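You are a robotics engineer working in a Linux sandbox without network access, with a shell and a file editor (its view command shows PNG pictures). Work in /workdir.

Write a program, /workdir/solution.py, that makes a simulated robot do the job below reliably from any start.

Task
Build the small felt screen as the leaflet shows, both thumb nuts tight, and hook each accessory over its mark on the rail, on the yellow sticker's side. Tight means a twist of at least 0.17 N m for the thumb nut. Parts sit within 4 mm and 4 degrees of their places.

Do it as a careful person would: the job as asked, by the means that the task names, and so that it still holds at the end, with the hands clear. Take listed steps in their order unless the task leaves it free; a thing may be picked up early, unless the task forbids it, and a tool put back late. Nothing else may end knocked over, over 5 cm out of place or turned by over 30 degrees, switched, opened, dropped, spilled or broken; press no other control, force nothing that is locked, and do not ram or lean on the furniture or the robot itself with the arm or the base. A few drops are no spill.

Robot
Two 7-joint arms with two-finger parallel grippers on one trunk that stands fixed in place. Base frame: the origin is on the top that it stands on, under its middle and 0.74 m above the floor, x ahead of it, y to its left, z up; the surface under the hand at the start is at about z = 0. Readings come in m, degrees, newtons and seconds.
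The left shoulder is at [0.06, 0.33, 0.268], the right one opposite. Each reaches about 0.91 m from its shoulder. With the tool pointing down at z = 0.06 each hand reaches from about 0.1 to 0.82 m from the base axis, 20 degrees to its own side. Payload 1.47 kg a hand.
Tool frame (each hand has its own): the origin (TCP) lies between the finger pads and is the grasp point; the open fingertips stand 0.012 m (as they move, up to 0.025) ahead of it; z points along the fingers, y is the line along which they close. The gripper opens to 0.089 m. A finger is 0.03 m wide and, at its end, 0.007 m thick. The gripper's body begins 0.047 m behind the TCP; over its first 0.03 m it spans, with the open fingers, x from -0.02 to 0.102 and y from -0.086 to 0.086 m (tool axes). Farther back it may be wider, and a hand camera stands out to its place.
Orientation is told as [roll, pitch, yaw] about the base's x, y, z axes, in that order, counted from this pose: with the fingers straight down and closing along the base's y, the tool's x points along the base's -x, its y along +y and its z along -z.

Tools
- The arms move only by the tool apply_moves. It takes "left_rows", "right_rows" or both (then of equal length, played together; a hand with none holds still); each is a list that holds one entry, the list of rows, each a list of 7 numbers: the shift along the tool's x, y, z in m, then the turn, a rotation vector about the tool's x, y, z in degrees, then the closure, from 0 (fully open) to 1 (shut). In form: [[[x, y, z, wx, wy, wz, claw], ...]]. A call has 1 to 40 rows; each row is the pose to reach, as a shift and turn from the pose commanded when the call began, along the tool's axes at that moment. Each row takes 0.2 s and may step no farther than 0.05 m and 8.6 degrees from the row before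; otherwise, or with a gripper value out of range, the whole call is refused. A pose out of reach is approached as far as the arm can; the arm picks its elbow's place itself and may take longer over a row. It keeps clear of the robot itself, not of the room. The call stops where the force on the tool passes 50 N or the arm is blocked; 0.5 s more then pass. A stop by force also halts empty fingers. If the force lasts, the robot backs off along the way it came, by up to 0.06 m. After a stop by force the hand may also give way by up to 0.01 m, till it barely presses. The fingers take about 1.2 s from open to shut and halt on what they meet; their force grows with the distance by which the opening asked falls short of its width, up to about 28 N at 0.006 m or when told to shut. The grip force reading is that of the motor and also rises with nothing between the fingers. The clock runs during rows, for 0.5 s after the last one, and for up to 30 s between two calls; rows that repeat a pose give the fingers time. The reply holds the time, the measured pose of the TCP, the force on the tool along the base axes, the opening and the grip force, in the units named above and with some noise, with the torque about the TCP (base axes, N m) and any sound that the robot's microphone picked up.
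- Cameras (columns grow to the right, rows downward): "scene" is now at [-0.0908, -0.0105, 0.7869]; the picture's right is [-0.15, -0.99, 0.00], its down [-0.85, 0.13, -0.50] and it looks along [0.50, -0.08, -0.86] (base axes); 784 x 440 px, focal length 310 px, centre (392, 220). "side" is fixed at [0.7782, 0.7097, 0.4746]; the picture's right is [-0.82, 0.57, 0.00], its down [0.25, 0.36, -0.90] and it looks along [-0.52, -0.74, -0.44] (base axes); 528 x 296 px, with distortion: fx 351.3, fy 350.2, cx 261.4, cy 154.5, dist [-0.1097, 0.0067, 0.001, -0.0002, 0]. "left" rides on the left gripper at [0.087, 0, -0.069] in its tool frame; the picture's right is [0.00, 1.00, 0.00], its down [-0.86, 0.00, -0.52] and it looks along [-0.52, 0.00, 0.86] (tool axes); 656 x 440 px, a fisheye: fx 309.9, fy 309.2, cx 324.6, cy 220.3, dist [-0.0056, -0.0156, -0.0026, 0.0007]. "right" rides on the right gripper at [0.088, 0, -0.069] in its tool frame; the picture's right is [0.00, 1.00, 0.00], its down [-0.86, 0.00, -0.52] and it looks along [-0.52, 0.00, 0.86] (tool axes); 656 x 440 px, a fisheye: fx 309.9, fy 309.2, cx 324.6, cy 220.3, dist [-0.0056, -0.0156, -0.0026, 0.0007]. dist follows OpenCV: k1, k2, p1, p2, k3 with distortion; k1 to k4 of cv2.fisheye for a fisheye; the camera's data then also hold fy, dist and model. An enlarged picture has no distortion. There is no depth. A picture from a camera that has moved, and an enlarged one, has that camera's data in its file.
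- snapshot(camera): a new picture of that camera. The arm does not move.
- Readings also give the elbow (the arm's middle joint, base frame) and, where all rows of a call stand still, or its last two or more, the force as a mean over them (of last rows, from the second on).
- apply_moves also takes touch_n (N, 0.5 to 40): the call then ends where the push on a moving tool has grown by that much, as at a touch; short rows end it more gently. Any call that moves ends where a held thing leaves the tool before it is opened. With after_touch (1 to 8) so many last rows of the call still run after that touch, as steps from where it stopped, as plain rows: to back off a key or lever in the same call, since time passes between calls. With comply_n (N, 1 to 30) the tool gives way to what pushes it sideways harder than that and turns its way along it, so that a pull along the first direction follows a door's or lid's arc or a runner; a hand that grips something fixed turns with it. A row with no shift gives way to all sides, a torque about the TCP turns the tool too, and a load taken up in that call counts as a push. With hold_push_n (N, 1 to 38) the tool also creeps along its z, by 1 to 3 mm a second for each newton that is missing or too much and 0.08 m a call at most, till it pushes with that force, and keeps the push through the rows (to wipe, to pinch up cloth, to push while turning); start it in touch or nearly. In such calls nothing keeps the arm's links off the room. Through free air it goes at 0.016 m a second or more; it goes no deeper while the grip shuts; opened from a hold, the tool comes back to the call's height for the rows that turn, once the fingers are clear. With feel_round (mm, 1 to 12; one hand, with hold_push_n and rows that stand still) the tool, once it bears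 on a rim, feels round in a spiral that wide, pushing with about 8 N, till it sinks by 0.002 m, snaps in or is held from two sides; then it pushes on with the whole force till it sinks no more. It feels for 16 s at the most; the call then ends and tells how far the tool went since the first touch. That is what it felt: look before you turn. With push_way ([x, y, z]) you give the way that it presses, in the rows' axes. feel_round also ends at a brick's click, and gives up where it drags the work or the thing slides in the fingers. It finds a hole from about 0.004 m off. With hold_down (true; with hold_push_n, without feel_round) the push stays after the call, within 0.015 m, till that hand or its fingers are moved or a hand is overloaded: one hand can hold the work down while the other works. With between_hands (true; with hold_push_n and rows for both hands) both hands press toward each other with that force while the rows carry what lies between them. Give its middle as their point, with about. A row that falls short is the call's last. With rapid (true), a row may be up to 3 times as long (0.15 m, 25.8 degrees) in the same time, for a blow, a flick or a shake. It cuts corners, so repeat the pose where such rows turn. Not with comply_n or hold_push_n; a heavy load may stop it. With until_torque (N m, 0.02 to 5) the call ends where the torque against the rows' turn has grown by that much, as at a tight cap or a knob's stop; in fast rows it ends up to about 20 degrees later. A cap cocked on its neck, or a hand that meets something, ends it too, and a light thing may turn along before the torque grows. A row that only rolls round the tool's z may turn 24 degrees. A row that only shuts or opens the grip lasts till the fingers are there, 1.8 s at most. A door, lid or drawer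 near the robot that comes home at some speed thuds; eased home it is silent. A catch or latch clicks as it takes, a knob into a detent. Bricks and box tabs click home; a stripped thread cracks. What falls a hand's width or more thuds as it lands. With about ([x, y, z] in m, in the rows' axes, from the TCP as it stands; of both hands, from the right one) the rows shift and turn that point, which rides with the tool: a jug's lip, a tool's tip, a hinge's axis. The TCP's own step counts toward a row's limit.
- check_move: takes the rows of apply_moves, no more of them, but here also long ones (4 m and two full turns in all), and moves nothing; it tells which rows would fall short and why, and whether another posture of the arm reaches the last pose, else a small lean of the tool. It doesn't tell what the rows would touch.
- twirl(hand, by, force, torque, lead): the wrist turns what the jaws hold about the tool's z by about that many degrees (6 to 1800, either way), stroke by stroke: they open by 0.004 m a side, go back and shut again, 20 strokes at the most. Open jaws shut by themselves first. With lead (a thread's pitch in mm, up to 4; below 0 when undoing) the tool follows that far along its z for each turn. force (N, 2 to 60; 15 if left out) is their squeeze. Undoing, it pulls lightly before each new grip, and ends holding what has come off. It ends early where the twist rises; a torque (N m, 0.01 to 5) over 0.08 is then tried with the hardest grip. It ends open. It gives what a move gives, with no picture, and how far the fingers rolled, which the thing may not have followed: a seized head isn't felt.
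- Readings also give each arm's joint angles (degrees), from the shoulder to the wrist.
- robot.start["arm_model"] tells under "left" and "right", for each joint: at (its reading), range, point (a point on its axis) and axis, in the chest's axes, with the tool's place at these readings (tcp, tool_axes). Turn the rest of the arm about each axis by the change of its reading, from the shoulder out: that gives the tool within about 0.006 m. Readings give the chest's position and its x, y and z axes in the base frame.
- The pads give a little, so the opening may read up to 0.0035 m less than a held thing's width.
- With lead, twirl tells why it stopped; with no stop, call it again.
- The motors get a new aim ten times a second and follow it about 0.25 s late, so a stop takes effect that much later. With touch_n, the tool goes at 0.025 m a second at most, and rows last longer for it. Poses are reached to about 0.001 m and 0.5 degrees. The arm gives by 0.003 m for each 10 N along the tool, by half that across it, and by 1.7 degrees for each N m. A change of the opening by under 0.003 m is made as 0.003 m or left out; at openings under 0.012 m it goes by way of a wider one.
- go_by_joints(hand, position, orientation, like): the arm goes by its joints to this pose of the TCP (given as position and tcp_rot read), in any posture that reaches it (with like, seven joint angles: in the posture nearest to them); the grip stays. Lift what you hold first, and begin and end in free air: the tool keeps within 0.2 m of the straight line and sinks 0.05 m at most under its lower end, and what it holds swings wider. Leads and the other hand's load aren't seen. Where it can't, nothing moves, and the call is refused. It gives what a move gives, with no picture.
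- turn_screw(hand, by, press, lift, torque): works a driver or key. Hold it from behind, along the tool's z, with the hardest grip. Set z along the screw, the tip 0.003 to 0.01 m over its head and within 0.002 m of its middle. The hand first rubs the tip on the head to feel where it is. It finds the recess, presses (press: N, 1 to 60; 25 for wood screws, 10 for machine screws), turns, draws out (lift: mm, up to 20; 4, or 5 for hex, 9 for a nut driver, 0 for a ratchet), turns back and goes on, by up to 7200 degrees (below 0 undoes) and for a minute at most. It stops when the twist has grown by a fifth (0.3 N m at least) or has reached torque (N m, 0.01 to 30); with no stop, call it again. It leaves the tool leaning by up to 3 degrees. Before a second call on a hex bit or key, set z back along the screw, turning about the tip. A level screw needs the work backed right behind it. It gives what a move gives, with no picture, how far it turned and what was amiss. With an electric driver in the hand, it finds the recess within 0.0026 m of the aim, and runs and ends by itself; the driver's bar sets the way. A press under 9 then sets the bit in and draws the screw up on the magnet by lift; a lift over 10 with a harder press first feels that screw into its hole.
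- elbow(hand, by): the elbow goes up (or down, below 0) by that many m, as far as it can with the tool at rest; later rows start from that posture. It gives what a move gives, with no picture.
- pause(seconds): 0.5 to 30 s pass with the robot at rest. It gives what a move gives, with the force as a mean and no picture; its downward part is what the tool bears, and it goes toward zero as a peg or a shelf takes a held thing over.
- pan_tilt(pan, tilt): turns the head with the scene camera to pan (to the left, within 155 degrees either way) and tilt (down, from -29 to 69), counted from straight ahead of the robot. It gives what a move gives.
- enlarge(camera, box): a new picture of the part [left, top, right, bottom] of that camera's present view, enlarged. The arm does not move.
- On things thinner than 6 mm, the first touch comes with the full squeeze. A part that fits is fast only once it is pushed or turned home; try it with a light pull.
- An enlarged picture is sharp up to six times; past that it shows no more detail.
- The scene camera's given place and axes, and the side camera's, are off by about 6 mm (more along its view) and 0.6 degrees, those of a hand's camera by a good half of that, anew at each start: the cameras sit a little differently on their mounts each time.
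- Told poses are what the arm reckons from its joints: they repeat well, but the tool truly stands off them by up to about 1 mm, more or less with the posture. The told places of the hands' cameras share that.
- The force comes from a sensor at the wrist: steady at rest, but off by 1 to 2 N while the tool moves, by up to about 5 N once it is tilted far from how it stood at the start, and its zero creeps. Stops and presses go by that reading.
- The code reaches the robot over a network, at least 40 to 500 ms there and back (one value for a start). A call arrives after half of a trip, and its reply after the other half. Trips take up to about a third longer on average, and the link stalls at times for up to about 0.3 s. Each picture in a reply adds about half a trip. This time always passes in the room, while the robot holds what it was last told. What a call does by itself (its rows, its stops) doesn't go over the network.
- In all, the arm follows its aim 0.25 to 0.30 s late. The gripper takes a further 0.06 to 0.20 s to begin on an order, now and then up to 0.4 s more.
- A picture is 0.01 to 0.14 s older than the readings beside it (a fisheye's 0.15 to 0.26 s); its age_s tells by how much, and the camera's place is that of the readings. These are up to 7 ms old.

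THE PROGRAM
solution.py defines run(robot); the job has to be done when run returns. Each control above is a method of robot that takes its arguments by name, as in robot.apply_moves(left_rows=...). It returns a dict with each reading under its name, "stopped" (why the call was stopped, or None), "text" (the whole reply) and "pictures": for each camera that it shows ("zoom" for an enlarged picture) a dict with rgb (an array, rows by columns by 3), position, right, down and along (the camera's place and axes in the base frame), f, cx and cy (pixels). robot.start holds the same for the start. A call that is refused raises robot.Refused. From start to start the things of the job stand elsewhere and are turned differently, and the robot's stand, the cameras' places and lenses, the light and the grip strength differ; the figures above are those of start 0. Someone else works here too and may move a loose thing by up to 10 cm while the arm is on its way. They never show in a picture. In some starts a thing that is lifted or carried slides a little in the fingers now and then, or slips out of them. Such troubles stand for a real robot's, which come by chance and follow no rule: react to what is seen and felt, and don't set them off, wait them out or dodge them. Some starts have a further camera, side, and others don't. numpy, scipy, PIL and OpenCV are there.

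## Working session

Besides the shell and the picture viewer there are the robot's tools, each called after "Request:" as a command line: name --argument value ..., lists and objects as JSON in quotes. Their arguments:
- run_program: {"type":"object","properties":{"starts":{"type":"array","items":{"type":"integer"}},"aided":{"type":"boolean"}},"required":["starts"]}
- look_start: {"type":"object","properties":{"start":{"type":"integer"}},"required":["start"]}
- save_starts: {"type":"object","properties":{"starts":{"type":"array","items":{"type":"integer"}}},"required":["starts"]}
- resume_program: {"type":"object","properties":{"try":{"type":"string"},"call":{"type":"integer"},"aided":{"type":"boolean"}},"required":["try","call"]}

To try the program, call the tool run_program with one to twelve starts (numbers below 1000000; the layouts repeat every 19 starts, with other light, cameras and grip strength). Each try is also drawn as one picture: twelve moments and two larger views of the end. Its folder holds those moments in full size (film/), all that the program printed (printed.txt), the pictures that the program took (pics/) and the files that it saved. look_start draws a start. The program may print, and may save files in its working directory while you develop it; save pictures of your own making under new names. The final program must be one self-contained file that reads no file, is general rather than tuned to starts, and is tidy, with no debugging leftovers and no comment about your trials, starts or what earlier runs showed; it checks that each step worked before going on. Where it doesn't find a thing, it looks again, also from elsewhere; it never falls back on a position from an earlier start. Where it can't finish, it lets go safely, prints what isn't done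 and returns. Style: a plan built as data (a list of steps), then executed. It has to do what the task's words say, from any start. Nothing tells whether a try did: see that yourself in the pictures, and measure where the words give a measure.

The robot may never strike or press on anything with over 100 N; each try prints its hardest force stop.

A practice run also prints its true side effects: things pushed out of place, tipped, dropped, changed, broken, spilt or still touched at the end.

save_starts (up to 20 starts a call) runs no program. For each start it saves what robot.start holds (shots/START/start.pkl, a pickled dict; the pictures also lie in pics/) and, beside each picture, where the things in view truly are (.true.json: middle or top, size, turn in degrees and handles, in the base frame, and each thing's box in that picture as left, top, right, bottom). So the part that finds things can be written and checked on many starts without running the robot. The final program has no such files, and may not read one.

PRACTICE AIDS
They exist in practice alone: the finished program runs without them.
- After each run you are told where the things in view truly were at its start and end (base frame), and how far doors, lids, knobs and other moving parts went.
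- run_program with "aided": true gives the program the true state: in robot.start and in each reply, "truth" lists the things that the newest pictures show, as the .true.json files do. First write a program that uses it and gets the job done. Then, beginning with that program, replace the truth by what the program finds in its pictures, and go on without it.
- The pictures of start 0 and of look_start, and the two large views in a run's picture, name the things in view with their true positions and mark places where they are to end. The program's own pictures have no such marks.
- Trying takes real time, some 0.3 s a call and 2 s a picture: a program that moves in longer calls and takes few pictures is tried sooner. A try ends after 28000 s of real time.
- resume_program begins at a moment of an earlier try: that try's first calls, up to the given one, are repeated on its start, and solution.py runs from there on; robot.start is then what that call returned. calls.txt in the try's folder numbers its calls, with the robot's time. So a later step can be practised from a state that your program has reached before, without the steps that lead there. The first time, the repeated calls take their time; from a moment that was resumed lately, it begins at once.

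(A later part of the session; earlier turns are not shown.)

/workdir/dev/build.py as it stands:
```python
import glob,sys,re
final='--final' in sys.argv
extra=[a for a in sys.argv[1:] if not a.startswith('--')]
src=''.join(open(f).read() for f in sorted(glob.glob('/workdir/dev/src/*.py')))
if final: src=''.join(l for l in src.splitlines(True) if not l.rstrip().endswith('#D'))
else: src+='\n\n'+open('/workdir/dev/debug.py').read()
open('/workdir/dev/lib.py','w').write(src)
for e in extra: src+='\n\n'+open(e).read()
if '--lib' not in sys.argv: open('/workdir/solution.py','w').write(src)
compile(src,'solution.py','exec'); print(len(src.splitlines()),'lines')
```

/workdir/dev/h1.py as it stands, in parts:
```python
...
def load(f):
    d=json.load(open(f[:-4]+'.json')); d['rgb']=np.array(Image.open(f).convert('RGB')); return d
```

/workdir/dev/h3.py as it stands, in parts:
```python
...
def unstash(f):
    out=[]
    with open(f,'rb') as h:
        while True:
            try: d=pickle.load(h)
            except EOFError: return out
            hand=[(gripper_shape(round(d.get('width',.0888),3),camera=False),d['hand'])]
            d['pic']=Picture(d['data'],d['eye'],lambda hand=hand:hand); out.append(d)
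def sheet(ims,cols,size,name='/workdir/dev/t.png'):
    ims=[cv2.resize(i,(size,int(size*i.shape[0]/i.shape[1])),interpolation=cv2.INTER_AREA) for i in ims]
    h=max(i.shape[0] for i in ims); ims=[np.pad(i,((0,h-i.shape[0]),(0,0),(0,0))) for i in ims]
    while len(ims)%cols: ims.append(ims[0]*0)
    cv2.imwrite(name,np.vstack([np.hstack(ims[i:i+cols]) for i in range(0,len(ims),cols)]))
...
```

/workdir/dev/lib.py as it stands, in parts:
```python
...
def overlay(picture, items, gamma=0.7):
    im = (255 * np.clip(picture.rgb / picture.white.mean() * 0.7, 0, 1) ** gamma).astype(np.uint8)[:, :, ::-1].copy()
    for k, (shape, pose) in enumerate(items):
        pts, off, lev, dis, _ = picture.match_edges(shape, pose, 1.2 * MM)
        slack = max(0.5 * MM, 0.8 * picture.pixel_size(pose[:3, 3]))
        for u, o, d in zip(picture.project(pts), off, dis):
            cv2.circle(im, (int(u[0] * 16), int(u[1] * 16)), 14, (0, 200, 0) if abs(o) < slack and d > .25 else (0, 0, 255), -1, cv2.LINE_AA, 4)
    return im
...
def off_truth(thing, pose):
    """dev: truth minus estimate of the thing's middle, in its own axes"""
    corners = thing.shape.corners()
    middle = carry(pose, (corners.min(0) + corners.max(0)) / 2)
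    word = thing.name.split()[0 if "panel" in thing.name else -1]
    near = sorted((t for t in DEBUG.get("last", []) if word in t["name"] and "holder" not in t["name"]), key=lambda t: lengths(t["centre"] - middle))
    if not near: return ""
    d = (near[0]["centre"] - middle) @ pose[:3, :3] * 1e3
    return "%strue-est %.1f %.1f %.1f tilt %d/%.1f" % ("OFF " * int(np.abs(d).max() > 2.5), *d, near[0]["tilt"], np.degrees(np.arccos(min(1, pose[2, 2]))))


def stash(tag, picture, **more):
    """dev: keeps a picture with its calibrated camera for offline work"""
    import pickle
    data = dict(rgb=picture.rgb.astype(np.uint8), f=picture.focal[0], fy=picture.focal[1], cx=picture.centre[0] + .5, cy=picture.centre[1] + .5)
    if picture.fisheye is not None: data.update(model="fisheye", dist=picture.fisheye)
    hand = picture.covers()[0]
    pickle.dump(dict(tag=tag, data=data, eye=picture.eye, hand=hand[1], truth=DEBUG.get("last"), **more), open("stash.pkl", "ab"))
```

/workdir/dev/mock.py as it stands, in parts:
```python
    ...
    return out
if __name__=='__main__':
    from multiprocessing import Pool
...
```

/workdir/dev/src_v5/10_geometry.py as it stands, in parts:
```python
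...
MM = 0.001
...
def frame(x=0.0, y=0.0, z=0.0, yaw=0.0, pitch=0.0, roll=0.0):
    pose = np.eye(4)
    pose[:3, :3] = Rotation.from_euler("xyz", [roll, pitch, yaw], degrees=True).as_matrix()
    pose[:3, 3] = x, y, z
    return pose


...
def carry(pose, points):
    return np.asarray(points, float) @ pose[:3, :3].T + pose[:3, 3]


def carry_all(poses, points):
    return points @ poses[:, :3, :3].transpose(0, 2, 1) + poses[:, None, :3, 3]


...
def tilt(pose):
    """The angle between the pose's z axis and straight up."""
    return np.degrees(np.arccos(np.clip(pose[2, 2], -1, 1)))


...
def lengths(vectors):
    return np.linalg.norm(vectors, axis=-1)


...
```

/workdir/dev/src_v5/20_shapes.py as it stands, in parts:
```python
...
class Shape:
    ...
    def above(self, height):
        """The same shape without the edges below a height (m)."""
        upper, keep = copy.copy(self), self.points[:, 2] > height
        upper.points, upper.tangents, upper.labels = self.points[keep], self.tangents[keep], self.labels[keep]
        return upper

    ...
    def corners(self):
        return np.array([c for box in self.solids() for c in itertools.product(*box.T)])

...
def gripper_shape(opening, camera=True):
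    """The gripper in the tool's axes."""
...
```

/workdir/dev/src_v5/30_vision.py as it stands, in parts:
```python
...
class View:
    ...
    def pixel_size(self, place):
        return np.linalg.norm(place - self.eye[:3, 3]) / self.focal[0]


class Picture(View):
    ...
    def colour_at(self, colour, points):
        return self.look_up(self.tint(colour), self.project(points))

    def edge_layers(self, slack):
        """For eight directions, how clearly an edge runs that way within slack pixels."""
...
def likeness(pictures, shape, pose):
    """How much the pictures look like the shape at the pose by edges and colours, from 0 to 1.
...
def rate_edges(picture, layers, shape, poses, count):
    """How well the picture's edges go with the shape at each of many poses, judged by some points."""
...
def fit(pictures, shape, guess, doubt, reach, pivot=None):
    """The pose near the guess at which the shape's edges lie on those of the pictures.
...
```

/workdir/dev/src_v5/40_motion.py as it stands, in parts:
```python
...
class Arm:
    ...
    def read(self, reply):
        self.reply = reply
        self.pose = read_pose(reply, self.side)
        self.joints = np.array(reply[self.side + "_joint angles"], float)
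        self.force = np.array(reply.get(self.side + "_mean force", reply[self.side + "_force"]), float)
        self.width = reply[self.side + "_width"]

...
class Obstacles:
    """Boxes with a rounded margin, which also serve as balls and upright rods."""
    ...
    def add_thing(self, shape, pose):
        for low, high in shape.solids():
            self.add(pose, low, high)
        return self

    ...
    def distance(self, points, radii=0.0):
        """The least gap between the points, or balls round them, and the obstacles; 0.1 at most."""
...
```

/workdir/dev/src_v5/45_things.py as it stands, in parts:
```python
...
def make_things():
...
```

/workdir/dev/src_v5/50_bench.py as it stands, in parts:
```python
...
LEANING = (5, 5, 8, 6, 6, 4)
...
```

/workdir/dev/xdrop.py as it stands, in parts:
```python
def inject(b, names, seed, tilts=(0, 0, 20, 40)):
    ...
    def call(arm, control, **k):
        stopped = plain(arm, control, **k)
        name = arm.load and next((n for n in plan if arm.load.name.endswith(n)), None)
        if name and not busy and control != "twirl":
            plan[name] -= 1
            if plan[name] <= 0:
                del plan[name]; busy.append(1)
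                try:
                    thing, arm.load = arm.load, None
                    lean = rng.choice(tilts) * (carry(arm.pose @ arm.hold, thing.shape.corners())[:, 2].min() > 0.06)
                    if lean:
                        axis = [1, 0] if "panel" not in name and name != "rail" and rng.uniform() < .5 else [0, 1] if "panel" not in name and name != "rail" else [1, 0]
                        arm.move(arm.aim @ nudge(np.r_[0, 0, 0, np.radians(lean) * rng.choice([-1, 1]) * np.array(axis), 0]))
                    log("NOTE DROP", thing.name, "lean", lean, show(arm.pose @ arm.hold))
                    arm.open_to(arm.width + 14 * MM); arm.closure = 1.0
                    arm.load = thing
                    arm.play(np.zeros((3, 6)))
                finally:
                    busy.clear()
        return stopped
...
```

```bash
cd /workdir && ls runs/044_start112 | grep -v dbg_ ; ls runs/044_start112/film; for s in 112 117 118; do echo "== $s"; grep -n -B4 "no free way" runs/044_start$s/log.txt | head -7 | cut -c1-200; done
```

```text
calls.txt
ck_step0.pkl
ck_survey.pkl
film
film.png
log.txt
pics
printed.txt
solution.py
stash.pkl
00_0s.png
01_104s.png
02_169s.png
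03_331s.png
04_659s.png
05_1032s.png
06_1276s.png
07_1745s.png
08_2382s.png
09_3098s.png
10_3437s.png
11_3647s.png
== 112
2235-match 0.27 (-132.7 -328.2 13.0 | 5.10 89.95 4.24) moved (0.0 -0.9 -8.4 | 0.86 -0.05 0.00)
2236-recognise first post [0.31, 0.23, 0.27, 0.14]
2237-INSPECT2 first post 0.31 (-37.3 -223.3 10.0 | 89.99 0.02 -0.05) OFF true-est 451.3 20.2 9.8 tilt 107/90.0
2238-travel right (196.7 -705.9 400.0 | 180.00 -22.00 -70.00) gap -inf
2239:SETBACK post at +150 mm along the foot there is no free way for the right hand
== 117
845-  go_by_joints right  (488.4 -316.7 134.9 | 180.00 -0.10 82.80) [0.0, 0.1, -0.2] 0.0375 
846-  apply_moves right  (489.4 -317.8 133.6 | -179.90 -0.10 82.80) [-0.1, -0.1, -0.2] 0.0375 
847-match 0.79 (514.9 -126.2 9.5 | 90.02 -0.01 -7.13) moved (-0.4 -0.0 -18.4 | 0.00 0.07 -0.00)
848-travel right (495.8 -278.5 69.5 | 179.99 -60.02 82.88) gap -inf
849:SETBACK post at -150 mm along the foot there is no free way for the right hand
--
1616-SETBACK post at +150 mm along the foot the post is not to be seen
== 118
1616-travel left (587.6 23.5 288.4 | -180.00 0.00 -97.35) gap -inf
1617-SETBACK post at +150 mm along the foot the post is not to be seen
1618-  apply_moves left  (-98.4 91.5 288.7 | 179.90 -17.80 -96.00) [-0.1, -0.1, -0.5] 0.0888 
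1619-travel left (196.8 705.9 400.0 | 180.00 -22.00 70.00) gap -inf
1620:SETBACK post at +150 mm along the foot there is no free way for the left hand
1621-  apply_moves left  (-98.4 91.5 288.7 | 179.90 -17.80 -96.00) [-0.1, 0.0, -0.4] 0.0888 
1622-travel left (196.8 705.9 400.0 | 180.00 -22.00 70.00) gap -inf
```

```bash
cd /workdir && cat > dev/k1.py <<'E'
from h3 import *
ims=[]
for s in (112,115,116,117,118,74,104,113,114,59,107,120):
    st=unstash('/workdir/runs/044_start%d/stash.pkl'%s)
    idx=[i for i,d in enumerate(st) if d['tag'] in('first post',)]
    print(s,len(st),idx[:3],[ (t['centre'],t['yaw'],t['tilt']) for t in st[idx[0]]['truth'] if 'grooved' in t['name']], st[idx[0]]['data']['rgb'].shape)
    ims.append(st[idx[0]]['data']['rgb'][:,:,::-1].copy())
    cv2.putText(ims[-1],str(s),(10,30),0,1,(0,0,255),2)
sheet(ims,3,600)
print([t for t in st[idx[0]]['truth'] if 'grooved' in t['name']][0])
E
cd dev && python3 build.py --lib >/dev/null; cp final_v5.py ../solution.py; python3 k1.py
```

```text
112 177 [27, 28, 29] [([0.414, -0.322, 0.03], -69.0, 107), ([0.325, 0.189, 0.099], -88.0, 0)] (440, 656, 3)
115 177 [30, 31, 32] [([0.632, -0.665, 0.102], -23.0, 10), ([0.649, -0.625, 0.1], -23.0, 30)] (440, 656, 3)
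116 42 [27, 28, 29] [([0.306, -0.088, 0.099], -45.0, 0), ([0.704, -0.433, 0.027], -15.0, 98)] (440, 656, 3)
117 124 [27, 28, 29] [([0.484, -0.436, 0.01], 126.0, 90), ([0.43, -0.409, 0.101], -59.0, 9)] (440, 656, 3)
118 126 [27, 28, 29] [([0.344, -0.438, 0.104], -100.0, 19), ([0.433, -0.438, 0.101], -103.0, 0)] (440, 656, 3)
74 163 [27, 28, 29] [([0.264, -0.296, 0.072], -129.0, 63), ([0.325, 0.19, 0.099], -89.0, 0)] (440, 656, 3)
104 168 [27, 28, 29] [([0.293, -0.371, 0.024], -139.0, 101), ([0.418, -0.469, 0.101], -114.0, 0)] (440, 656, 3)
113 45 [27, 28, 29] [([0.188, -0.484, 0.101], -84.0, 0), ([0.372, 0.058, 0.099], -96.0, 0)] (440, 656, 3)
114 42 [33, 34, 35] [([0.405, -0.431, 0.101], -67.0, 0), ([0.47, -0.407, 0.101], -70.0, 0)] (440, 656, 3)
59 49 [30, 31, 32] [([0.306, -0.088, 0.099], -46.0, 0), ([0.667, -0.507, 0.101], -62.0, 0)] (440, 656, 3)
107 45 [27, 28, 29] [([0.425, -0.371, 0.101], -114.0, 0), ([0.489, -0.4, 0.101], -114.0, 0)] (440, 656, 3)
120 60 [27, 28, 29] [([0.26, -0.436, 0.101], -62.0, 0), ([0.266, 0.081, 0.099], -99.0, 0)] (440, 656, 3)
{'name': 'grooved post', 'centre': [0.26, -0.436, 0.101], 'size': [0.026, 0.02, 0.178], 'yaw': -62.0, 'tilt': 0, 'foot_top_z': [0.012, 0.19]}
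```

View /workdir/dev/t.png

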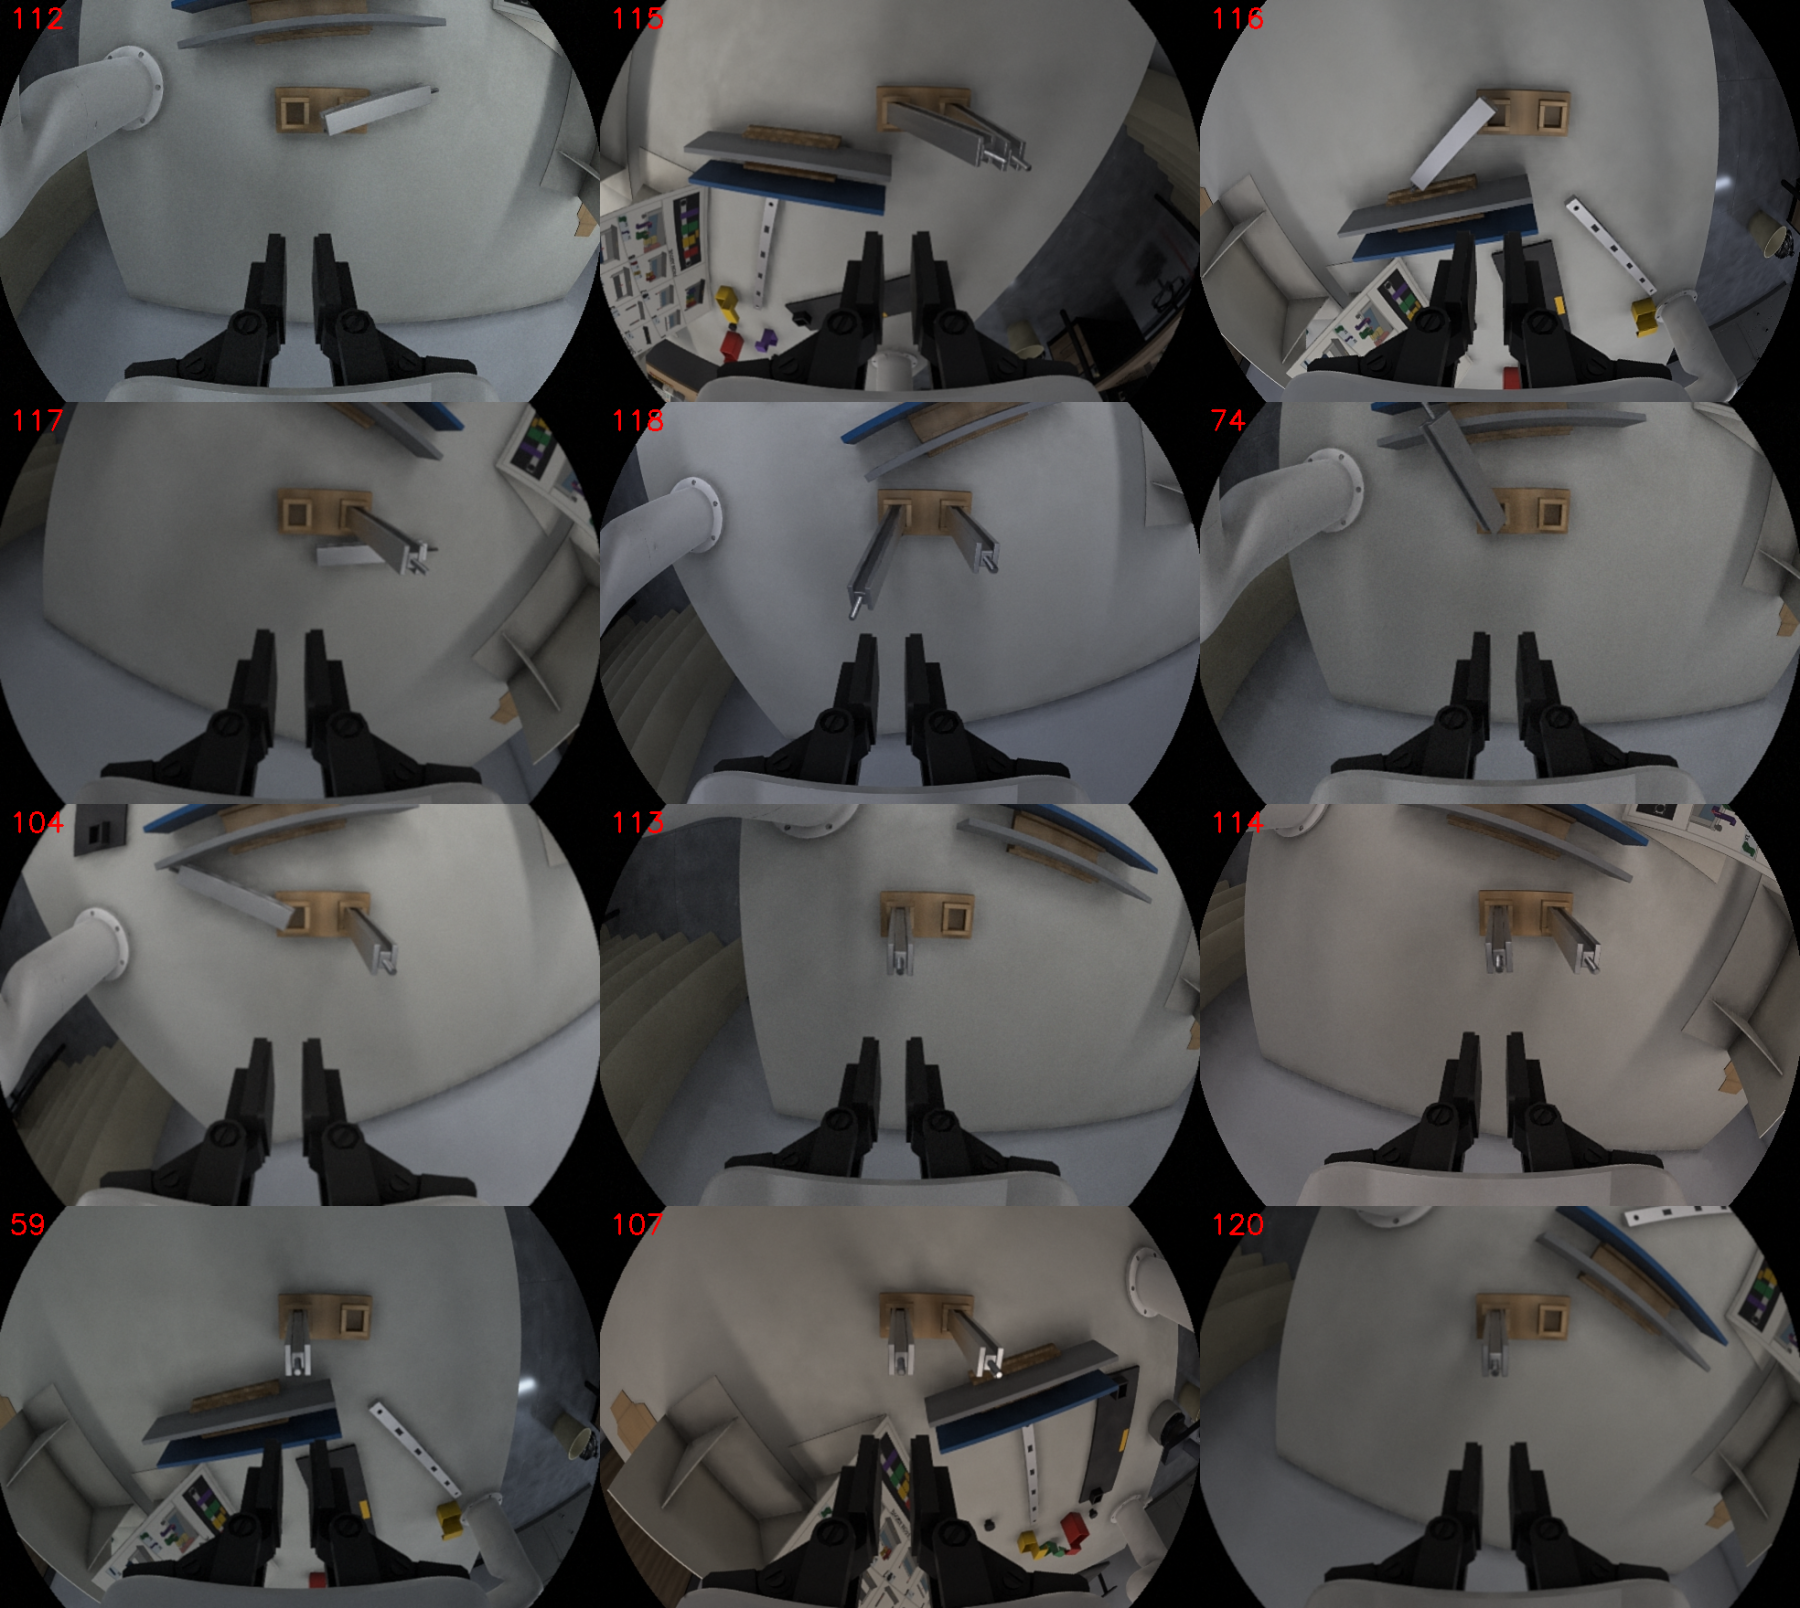

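```bash
cd /workdir && grep -n -E "SETBACK|TRUE (grooved|screen)|TAKE|CONFIRM|CHECKPOINT|set down|INSPECT2.* 0\.[5-9][0-9]* \(" runs/044_start104/log.txt | sed -n '/the second post is not where/,$p' | cut -c1-170 | head -40; echo; grep -n -E "SETBACK|TRUE (grooved|screen)|TAKE|CONFIRM|CHECKPOINT|set down|INSPECT2.* 0\.[5-9][0-9]* \(" runs/044_start115/log.txt | sed -n '/slipped/,$p' | cut -c1-170 | head -24
```

```text
437:SETBACK post at +150 mm along the foot the second post is not where it was
455:INSPECT2 post holder 0.63 (386.5 -456.2 0.8 | 0.20 -0.10 -114.61) 
767:SETBACK post at +150 mm along the foot the post is not to be seen
1088:SETBACK post at +150 mm along the foot the post is not to be seen
1416:SETBACK post at +150 mm along the foot the post is not to be seen
1735:SETBACK post at +150 mm along the foot the post is not to be seen
1958:INSPECT2 second post 0.62 (321.4 68.1 2.5 | 0.22 0.06 56.80) OFF true-est 0.2 -0.2 8.0 tilt 0/0.2
1965:TAKE second post right 4.01 (2.7 -0.0 152.3 | 180.00 14.00 -0.00)
1988: TRUE screen foot [219, -88, 16, -124, 0] call 1393
1989: TRUE grooved post [184, -166, 156, 59, 44] call 1393
1998: TRUE grooved post [163, -195, 143, 57, 43] call 1397
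2013: TRUE grooved post [145, -216, 58, 48, 66] call 1406
2018:CONFIRM second post 0.53 1.27 (-1.0 -0.8 -0.0 | 0.04 -0.04 0.01)
2019:CHECKPOINT step1 call 1407
2020:TAKE grey panel right 0.0199 (0.0 0.0 63.0 | 180.00 0.00 -0.00)
2031: TRUE grooved post [147, -214, 58, 48, 66] call 1417
2049: TRUE grooved post [148, -212, 57, 47, 67] call 1431
2063:SETBACK grey panel at +0 mm along the foot the grey panel does not bear on the posts
2081:SETBACK grey panel at +0 mm along the foot the grey panel does not bear on the posts
2089: TRUE grooved post [150, -210, 56, 47, 67] call 1454
2094:set down grey panel (-0.7 1.1 1.2 | 0.18 0.02 0.11) [0.5, -0.4, 0.2]
2113: TRUE grooved post [150, -208, 56, 47, 67] call 1469
2117:INSPECT2 grey panel 0.87 (321.6 -150.0 0.5 | -0.01 -0.00 44.86) true-est -0.4 0.5 -0.5 tilt 0/0.0
2118:TAKE grey panel left 0.0009 (0.0 0.0 63.0 | 180.00 0.00 180.00)
2132: TRUE grooved post [150, -199, 45, 56, 76] call 1481
2165:SETBACK grey panel at +0 mm along the foot the grey panel does not bear on the posts
2184:SETBACK grey panel at +0 mm along the foot the grey panel does not bear on the posts
2194:set down grey panel (0.2 0.4 0.7 | 0.04 -0.21 -0.04) [-0.4, 0.8, 0.8]
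2223:INSPECT2 grey panel 0.86 (323.1 -150.3 0.5 | -0.03 -0.00 44.90) true-est -1.3 0.3 -0.5 tilt 0/0.0
2224:TAKE grey panel left 1.6 (0.0 0.0 63.0 | 180.00 0.00 -0.00)
2272:SETBACK grey panel at +0 mm along the foot the grey panel does not bear on the posts
2292:SETBACK grey panel at +0 mm along the foot the grey panel does not bear on the posts
2301:set down grey panel (0.4 1.0 0.6 | 0.46 -0.20 -0.18) [-0.1, 0.4, 1.1]
2329:INSPECT2 grey panel 0.87 (320.6 -148.7 -0.0 | 0.04 -0.01 -135.27) true-est 0.7 -0.1 0.0 tilt 0/0.0
2330:TAKE grey panel right 1.67 (0.0 0.0 63.0 | 180.00 0.00 180.00)
2369:SETBACK grey panel at +0 mm along the foot the grey panel does not bear on the posts
2379:set down grey panel (-0.7 0.4 -0.1 | 0.13 0.01 -0.01) [0.4, -1.4, -0.2]

432:SETBACK post at -150 mm along the foot the first post slipped out of the fingers
438: TRUE grooved post [632, -665, 102, -23, 10] call 313
439: TRUE grooved post [649, -625, 100, -23, 30] call 313
731:TAKE second post right 0.99 (0.0 0.0 149.1 | 180.00 0.00 90.00)
738:SETBACK post at -150 mm along the foot the second post is not where it was
754:INSPECT2 post holder 0.61 (649.9 -619.5 1.0 | -0.01 0.07 157.49) 
1209:INSPECT2 second post 0.55 (630.6 -666.7 0.0 | -0.03 -0.23 -19.70) OFF true-est 1.2 2.0 13.5 tilt 10/0.2
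1210:TAKE second post right 0.91 (0.0 0.0 149.1 | 180.00 0.00 -90.00)
1235: TRUE grooved post [337, -226, 160, 88, 8] call 837
1236: TRUE grooved post [294, -225, 152, 88, 27] call 837
1244: TRUE grooved post [342, -228, 143, 88, 2] call 840
1245: TRUE grooved post [301, -227, 126, 89, 18] call 840
1252:SETBACK post at -150 mm along the foot the right hand fell short (stopped in row 3 (right hand): the force on the tool changed by as much as was asked; the commanded
1258: TRUE grooved post [342, -229, 160, 89, 2] call 847
1259: TRUE grooved post [301, -228, 142, 89, 17] call 847
1272:SETBACK post at -150 mm along the foot the right hand fell short (stopped in row 3 (right hand): the force on the tool changed by as much as was asked; the commanded
1280: TRUE grooved post [470, -359, 140, -1, 2] call 859
1281: TRUE grooved post [471, -317, 118, -1, 17] call 859
1286:set down second post (1.2 0.6 28.0 | 0.28 -0.32 -0.19) [0.0, 0.0, -2.1]
1295: TRUE grooved post [431, -465, 22, -33, 100] call 869
1296: TRUE grooved post [471, -320, 104, 0, 12] call 869
1376:INSPECT2 first post 0.5 (393.1 -521.9 21.4 | 93.51 -14.05 148.29) OFF true-est -2.1 5.3 -20.4 tilt 100/93.4
1460:SETBACK post at -150 mm along the foot there is no free way for the left hand
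1605:INSPECT2 first post 0.54 (391.5 -522.3 10.1 | 89.96 -0.05 148.49) OFF true-est -3.8 11.8 -19.0 tilt 100/90.0
```

```bash
cd /workdir && cat > dev/k2.py <<'E'
from h3 import *
import time,os
def case(s,run='044',tag='first post',at=0,n=3):
    d='/workdir/runs/%s_start%d/'%(run,s)
    st=[x for x in unstash(d+'stash.pkl')]
    idx=[i for i,x in enumerate(st) if x['tag']==tag][at:at+n]
    log=open(d+'log.txt').read(); before=log[:log.index('NOTE DROP')]
    ck=pickle.load(open(d+('ck_step0.pkl' if 'CHECKPOINT step0' in before else 'ck_survey.pkl'),'rb'))
    T=make_things()
    for k,p in ck['things'].items(): T[k].pose=p
    known=[t for t in T.values() if t.name!=tag]
    others=Obstacles()
    for t in known: others.add_thing(t.shape,t.pose)
    pics=[]
    for i in idx:
        x=st[i]; hand=[(gripper_shape(round(x.get('width',.0888),3),camera=False),x['hand'])]
        pics.append(Picture(x['data'],x['eye'],lambda hand=hand:hand+[(t.shape,t.pose) for t in known]))
    truth=[t for t in st[idx[0]]['truth'] if 'grooved' in t['name']]
    return T[tag],others,pics,truth

def search_leaning(pictures, shape, near, distance, others, N=40):
    chance=np.random.default_rng(0); corners=shape.corners()-shape.middle
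    def drawn(count):
        poses=np.tile(np.eye(4),(count,1,1)); poses[:,:3,:3]=Rotation.random(count,chance).as_matrix()
        poses[:,:2,3]=near[:2]+chance.uniform(-distance,distance,(count,2))
        poses[:,2,3]=chance.uniform(-.015,.03,count).clip(0)-(poses[:,2,:3]@corners.T).min(1)
        poses=poses@frame(*-shape.middle)
        misses=np.zeros(count)
        for index,((colour,spot),picture) in enumerate(itertools.product(shape.spots,pictures)):
            misses+=1-picture.colour_at(colour,carry_all(poses,spot[None])[:,0])
            keep=misses<0.8+0.2*index
            poses,misses=poses[keep],misses[keep]
        return poses
    t=time.time()
    poses=np.vstack([drawn(50000) for _ in range(N)]); n0=len(poses); t1=time.time()-t
    for slack,count,kept in ((5,16,4000),(4,30,2000),(3,40,1000),(2.5,60,500),(2,90,250),(1.5,90,100)):
        layers=[p.edge_layers(max(slack*MM/p.pixel_size(near),1)) for p in pictures]
        def rated(poses): return sum(rate_edges(p,l,shape,poses,count) for p,l in zip(pictures,layers))/len(pictures)
        r=rated(poses); keep=np.argsort(-r)[:kept]; poses,r=poses[keep],r[keep]
        for _ in range(2):
            k=8
            steps=np.tile(np.eye(4),(len(poses)*k,1,1)); steps[:,:3,3]=chance.normal(0,slack*MM*.6,(len(steps),3))
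            arms=np.sqrt((corners**2).sum(1)[:,None]-corners**2).max(0)
            steps[:,:3,:3]=Rotation.from_rotvec(chance.normal(0,slack*MM*.6,(len(steps),3))/arms).as_matrix()
            steps[::k]=np.eye(4)
            cand=np.repeat(poses,k,0)@frame(*shape.middle)@steps@frame(*-shape.middle)
            rr=rated(cand).reshape(-1,k); best=rr.argmax(1)
            poses,r=cand.reshape(-1,k,4,4)[np.arange(len(poses)),best],rr.max(1)
    print(' n',n0,'t %.1f %.1f'%(t1,time.time()-t))
    ends=carry_all(poses,shape.corners()[[0,-1]])
    while r.max()>0:
        yield poses[r.argmax()],r.max()
        r[lengths(ends-ends[r.argmax()]).max(1)<10*MM]=0

if __name__=='__main__':
  ims=[]
  for s in (112,115,116,117,118,74,104):
    thing,others,pics,truth=case(s); shape=thing.shape
    print(s,[(t['centre'],t['tilt']) for t in truth],[p.size.tolist() for p in pics])
    res=[]
    for pose,r in itertools.islice(search_leaning(pics,shape,carry(thing.pose,shape.middle),.13,others),10):
        q=fit(pics,shape,pose,LEANING,4*MM,frame(*carry(pose,shape.middle)))
        m=carry(q,shape.middle); tr=min(truth,key=lambda t:lengths(t['centre']-m))
        res.append((likeness(pics,shape,q),r,lengths(tr['centre']-m)*1e3,tilt(q),others.distance(carry(q,shape.skin))*1e3,q))
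    print('   ',' | '.join('%.2f %.2f d%.0f t%.0f o%.0f'%x[:5] for x in res[:10]))
    b=max(res,key=lambda x:x[0])
    ims+=[lib.overlay(p,[(shape,b[5])]) for p in pics]
  sheet(ims,3,560)
E
cd dev && python3 k2.py
```

```text
112 [([0.414, -0.322, 0.03], 107), ([0.325, 0.189, 0.099], 0)] [[656, 440], [656, 656], [656, 656]]
 n 495176 t 3.9 15.9
    0.47 0.88 d1 t107 o0 | 0.50 0.88 d2 t107 o-1 | 0.53 0.82 d22 t73 o1 | 0.42 0.82 d2 t107 o-2 | 0.50 0.82 d22 t73 o-1 | 0.48 0.81 d2 t108 o1 | 0.33 0.79 d7 t106 o-2 | 0.52 0.79 d3 t108 o1 | 0.41 0.79 d1 t105 o0 | 0.42 0.78 d22 t75 o0
115 [([0.632, -0.665, 0.102], 10), ([0.649, -0.625, 0.1], 30)] [[656, 440], [656, 656], [656, 656]]
 n 141503 t 2.6 11.5
    0.64 0.91 d2 t29 o-4 | 0.75 0.88 d2 t30 o-4 | 0.56 0.85 d22 t150 o-5 | 0.54 0.84 d22 t150 o-5 | 0.78 0.80 d1 t10 o-5 | 0.68 0.79 d22 t170 o-5 | 0.78 0.79 d1 t10 o-5 | 0.74 0.78 d22 t170 o-5 | 0.46 0.76 d3 t33 o-4 | 0.41 0.76 d4 t34 o-5
116 [([0.306, -0.088, 0.099], 0), ([0.704, -0.433, 0.027], 98)] [[656, 440], [656, 656], [656, 656]]
 n 335180 t 3.2 14.1
    0.73 0.87 d2 t98 o-1 | 0.74 0.87 d2 t98 o-1 | 0.74 0.85 d2 t98 o-1 | 0.73 0.84 d23 t82 o-1 | 0.74 0.83 d2 t98 o-1 | 0.73 0.83 d23 t82 o-1 | 0.73 0.80 d23 t82 o-1 | 0.53 0.80 d4 t93 o-3 | 0.52 0.79 d3 t100 o-2 | 0.56 0.79 d23 t84 o-2
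117 [([0.484, -0.436, 0.01], 90), ([0.43, -0.409, 0.101], 9)] [[656, 440], [656, 656], [656, 656]]
 n 114534 t 2.4 12.8
    0.63 0.84 d3 t8 o-4 | 0.71 0.83 d1 t9 o-4 | 0.50 0.79 d4 t88 o10 | 0.44 0.79 d3 t91 o11 | 0.49 0.77 d4 t91 o11 | 0.32 0.76 d7 t101 o10 | 0.45 0.76 d5 t92 o11 | 0.44 0.76 d14 t92 o10 | 0.52 0.75 d18 t93 o10 | 0.41 0.75 d14 t81 o11
118 [([0.344, -0.438, 0.104], 19), ([0.433, -0.438, 0.101], 0)] [[656, 440], [656, 656], [656, 656]]
 n 219641 t 2.7 12.2
    0.81 0.90 d1 t19 o-0 | 0.82 0.89 d1 t19 o-0 | 0.76 0.88 d22 t161 o-4 | 0.74 0.88 d22 t161 o-4 | 0.49 0.78 d24 t159 o-6 | 0.64 0.78 d4 t21 o-2 | 0.48 0.76 d22 t164 o-6 | 0.54 0.76 d4 t16 o-3 | 0.52 0.75 d2 t22 o-2 | 0.59 0.75 d2 t0 o-2
74 [([0.264, -0.296, 0.072], 63), ([0.325, 0.19, 0.099], 0)] [[656, 440], [656, 656], [656, 656]]
 n 371837 t 3.1 14.6
    0.46 0.86 d2 t63 o-1 | 0.59 0.83 d3 t63 o-1 | 0.44 0.83 d23 t117 o-1 | 0.52 0.81 d24 t117 o-1 | 0.39 0.81 d4 t68 o-3 | 0.53 0.80 d6 t66 o-4 | 0.57 0.79 d3 t64 o-1 | 0.46 0.79 d7 t67 o-4 | 0.46 0.77 d8 t60 o-3 | 0.51 0.77 d2 t61 o-1
104 [([0.293, -0.371, 0.024], 101), ([0.418, -0.469, 0.101], 0)] [[656, 440], [656, 656], [656, 656]]
 n 410829 t 3.5 15.3
    0.29 0.84 d2 t2 o-2 | 0.49 0.81 d4 t1 o-4 | 0.62 0.80 d0 t101 o-4 | 0.60 0.78 d1 t96 o-4 | 0.55 0.78 d7 t97 o-4 | 0.62 0.78 d1 t100 o-4 | 0.63 0.77 d22 t79 o-4 | 0.62 0.76 d21 t84 o-4 | 0.63 0.76 d22 t79 o-4 | 0.60 0.76 d22 t81 o-4
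```

View /workdir/dev/t.png

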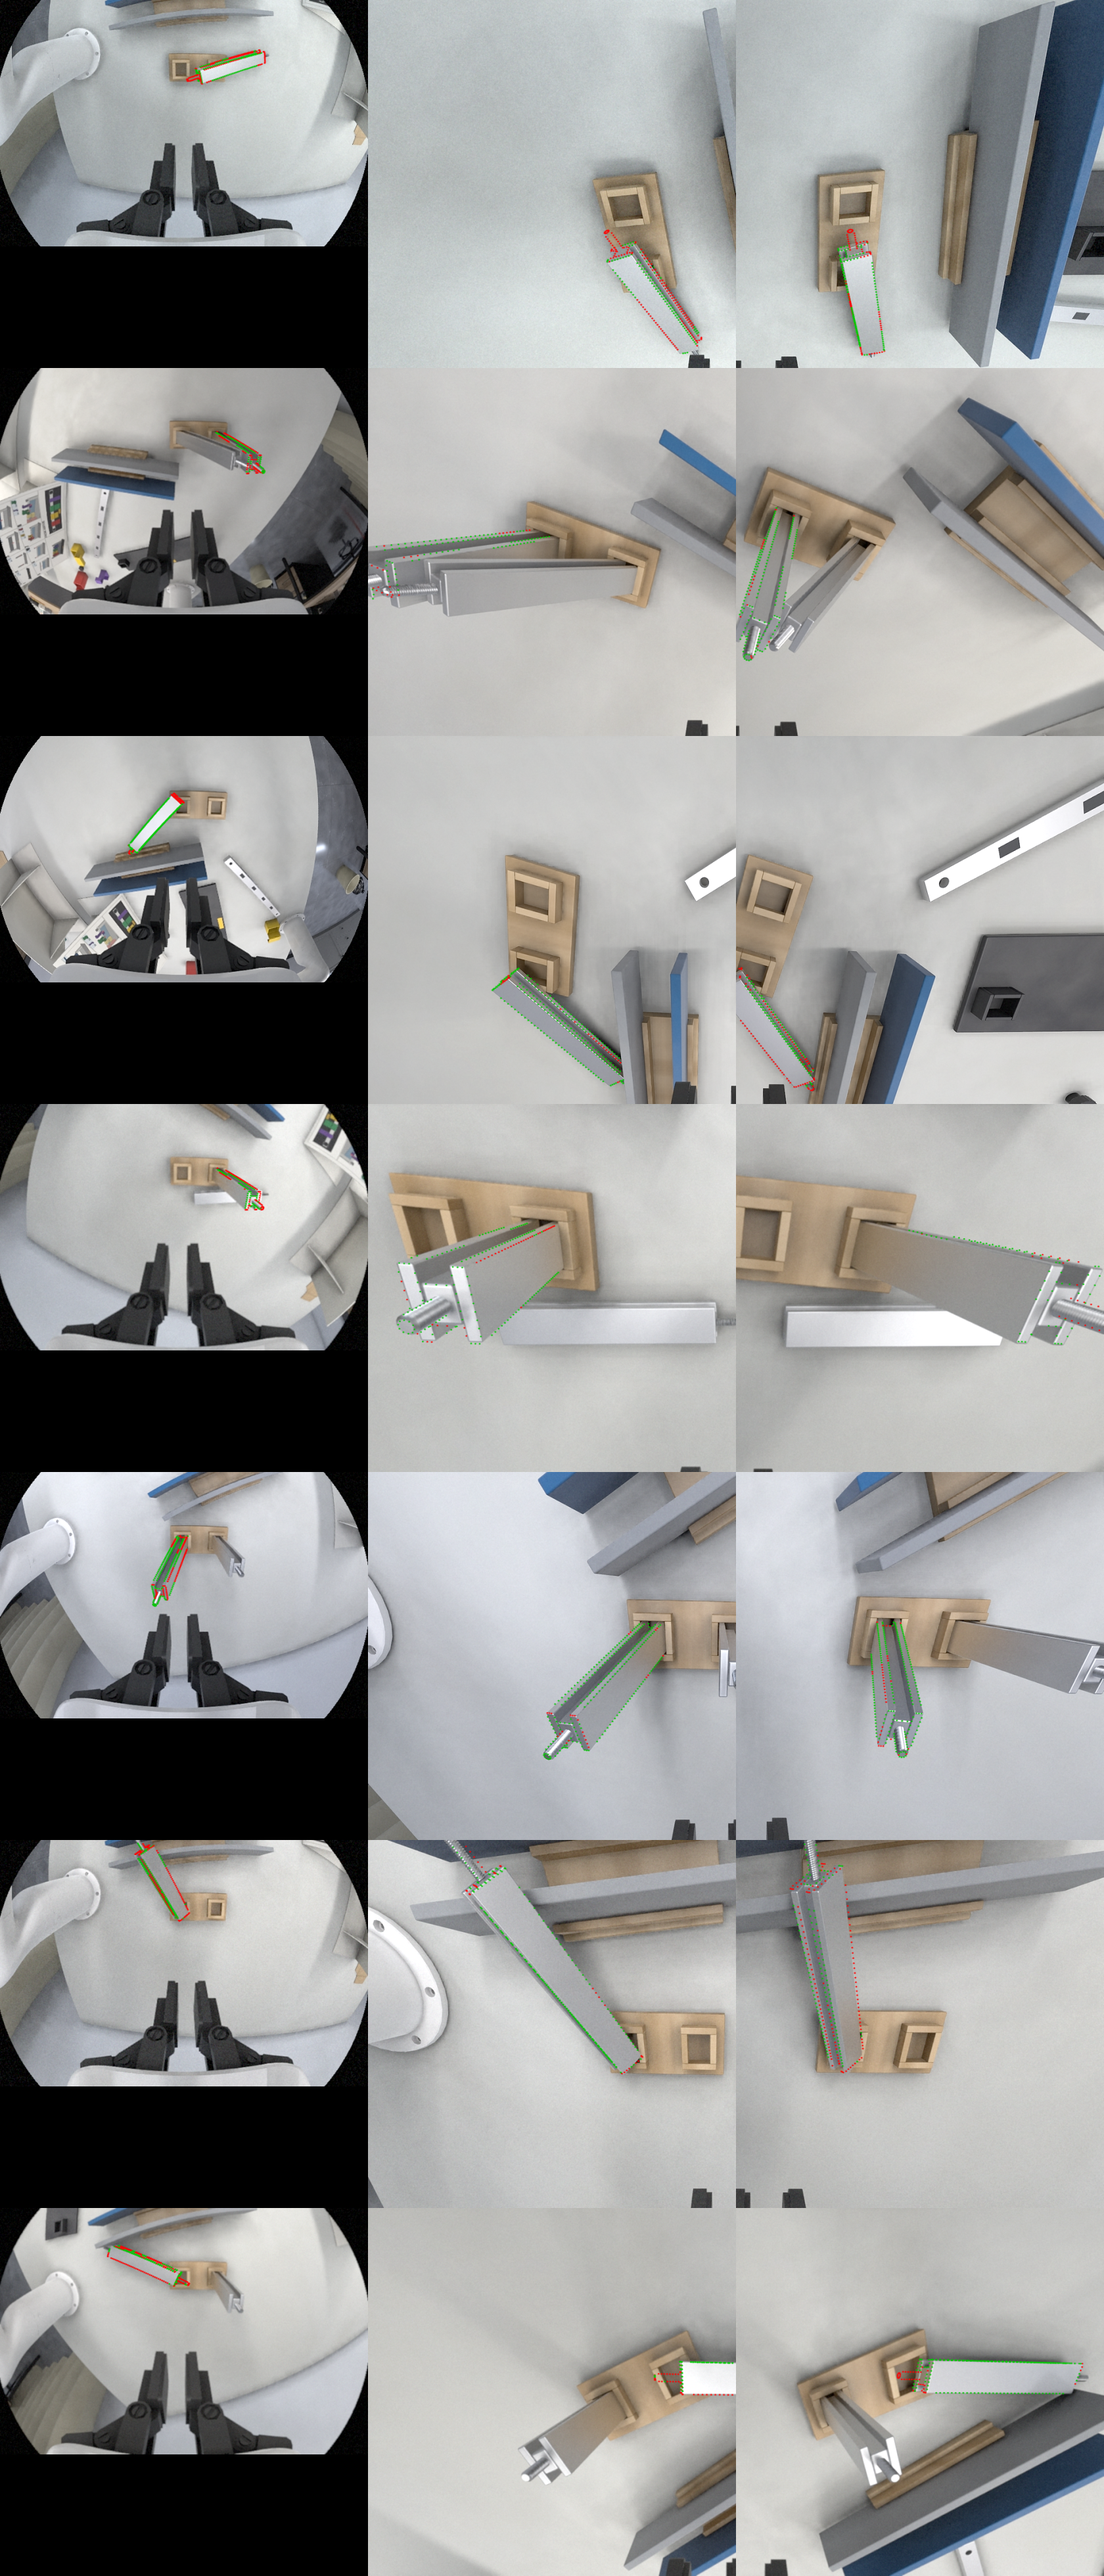

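```bash
cd /workdir && cat > dev/k3.py <<'E'
from k2 import *
out={}
for s in (112,115,116,117,118,74,104):
    thing,others,pics,truth=case(s); shape=thing.shape; top=shape.above(.156)
    print(s)
    res=[]
    for pose,r in itertools.islice(search_leaning(pics,shape,carry(thing.pose,shape.middle),.13,others,N=10),8):
        for doubt,reach in ((LEANING,4),((2,2,2,2,2,2),2)):
            q=fit(pics,shape,pose,doubt,reach*MM,frame(*carry(pose,shape.middle)))
            m=carry(q,shape.middle); tr=min(truth,key=lambda t:lengths(t['centre']-m))
            soft=np.mean([rate_edges(p,p.edge_layers(max(1*MM/p.pixel_size(m),1)),top,q[None],90)[0] for p in pics])
            res.append((likeness(pics,shape,q),likeness(pics,top,q),soft,lengths(tr['centre']-m)*1e3))
    for k in (0,1): print('   ',' | '.join('%.2f %.2f %.2f d%.0f'%x for x in res[k::2]))
E
cd dev && python3 k3.py
```

```text
112
 n 124015 t 1.3 10.6
    0.52 0.64 0.76 d2 | 0.51 0.63 0.80 d2 | 0.52 0.13 0.13 d22 | 0.47 0.69 0.51 d2 | 0.52 0.10 0.14 d22 | 0.30 0.61 0.81 d4 | 0.52 0.60 0.78 d3 | 0.32 0.13 0.11 d5
    0.51 0.62 0.77 d2 | 0.42 0.50 0.79 d2 | 0.45 0.10 0.13 d22 | 0.40 0.15 0.15 d5 | 0.48 0.07 0.14 d23 | 0.29 0.57 0.73 d3 | 0.40 0.61 0.79 d5 | 0.31 0.19 0.13 d4
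115
 n 35139 t 0.9 9.5
    0.61 0.67 0.82 d2 | 0.61 0.65 0.79 d2 | 0.54 0.00 0.38 d22 | 0.55 0.00 0.38 d22 | 0.73 0.00 0.53 d22 | 0.72 0.00 0.56 d21 | 0.29 0.42 0.70 d3 | 0.71 0.00 0.52 d16
    0.70 0.59 0.86 d2 | 0.62 0.64 0.79 d2 | 0.62 0.00 0.36 d23 | 0.57 0.00 0.28 d23 | 0.72 0.00 0.51 d22 | 0.64 0.00 0.46 d20 | 0.30 0.35 0.69 d4 | 0.71 0.00 0.47 d16
116
 n 83965 t 1.0 9.9
    0.73 0.31 0.40 d2 | 0.73 0.31 0.40 d2 | 0.73 0.13 0.24 d23 | 0.63 0.12 0.24 d23 | 0.67 0.13 0.46 d2 | 0.50 0.40 0.21 d5 | 0.73 0.13 0.24 d23 | 0.35 0.29 0.21 d9
    0.73 0.30 0.41 d2 | 0.74 0.34 0.40 d2 | 0.73 0.14 0.24 d23 | 0.50 0.15 0.24 d24 | 0.45 0.06 0.41 d3 | 0.49 0.49 0.22 d6 | 0.73 0.15 0.24 d23 | 0.31 0.27 0.22 d9
117
 n 28874 t 0.9 10.0
    0.72 0.86 0.75 d1 | 0.49 0.40 0.47 d3 | 0.71 0.86 0.75 d1 | 0.50 0.50 0.48 d3 | 0.42 0.29 0.39 d8 | 0.48 0.38 0.47 d2 | 0.35 0.30 0.45 d12 | 0.45 0.13 0.15 d20
    0.62 0.86 0.75 d1 | 0.45 0.39 0.49 d6 | 0.54 0.83 0.69 d2 | 0.37 0.35 0.56 d6 | 0.38 0.25 0.40 d8 | 0.35 0.13 0.39 d6 | 0.35 0.31 0.46 d12 | 0.53 0.08 0.17 d20
118
 n 55075 t 0.9 9.2
    0.81 0.77 0.94 d1 | 0.76 0.00 0.59 d22 | 0.76 0.00 0.59 d22 | 0.63 0.60 0.77 d4 | 0.65 0.74 0.71 d2 | 0.63 0.61 0.76 d4 | 0.39 0.00 0.63 d9 | 0.56 0.00 0.69 d6
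    0.81 0.77 0.94 d1 | 0.76 0.00 0.59 d22 | 0.76 0.00 0.63 d22 | 0.63 0.60 0.77 d4 | 0.63 0.84 0.70 d1 | 0.60 0.56 0.71 d5 | 0.30 0.00 0.66 d8 | 0.47 0.00 0.67 d6
74
 n 93187 t 1.0 9.5
    0.71 0.68 0.72 d1 | 0.63 0.10 0.17 d23 | 0.56 0.08 0.18 d23 | 0.60 0.55 0.66 d3 | 0.52 0.55 0.61 d5 | 0.48 0.53 0.62 d5 | 0.48 0.72 0.72 d2 | 0.46 0.42 0.57 d8
    0.61 0.71 0.70 d1 | 0.63 0.09 0.18 d23 | 0.49 0.09 0.18 d22 | 0.48 0.66 0.66 d2 | 0.51 0.52 0.60 d6 | 0.46 0.45 0.59 d6 | 0.40 0.66 0.60 d3 | 0.46 0.42 0.56 d9
104
 n 102835 t 1.1 9.5
    0.43 0.82 0.87 d2 | 0.66 0.88 0.75 d3 | 0.60 0.32 0.47 d1 | 0.61 0.19 0.28 d22 | 0.58 0.24 0.46 d1 | 0.54 0.27 0.50 d4 | 0.56 0.11 0.21 d22 | 0.55 0.00 0.38 d8
    0.17 0.00 0.85 d2 | 0.35 0.00 0.80 d3 | 0.59 0.32 0.48 d1 | 0.61 0.21 0.30 d22 | 0.45 0.37 0.48 d2 | 0.53 0.27 0.49 d2 | 0.48 0.07 0.18 d23 | 0.49 0.00 0.39 d9
```

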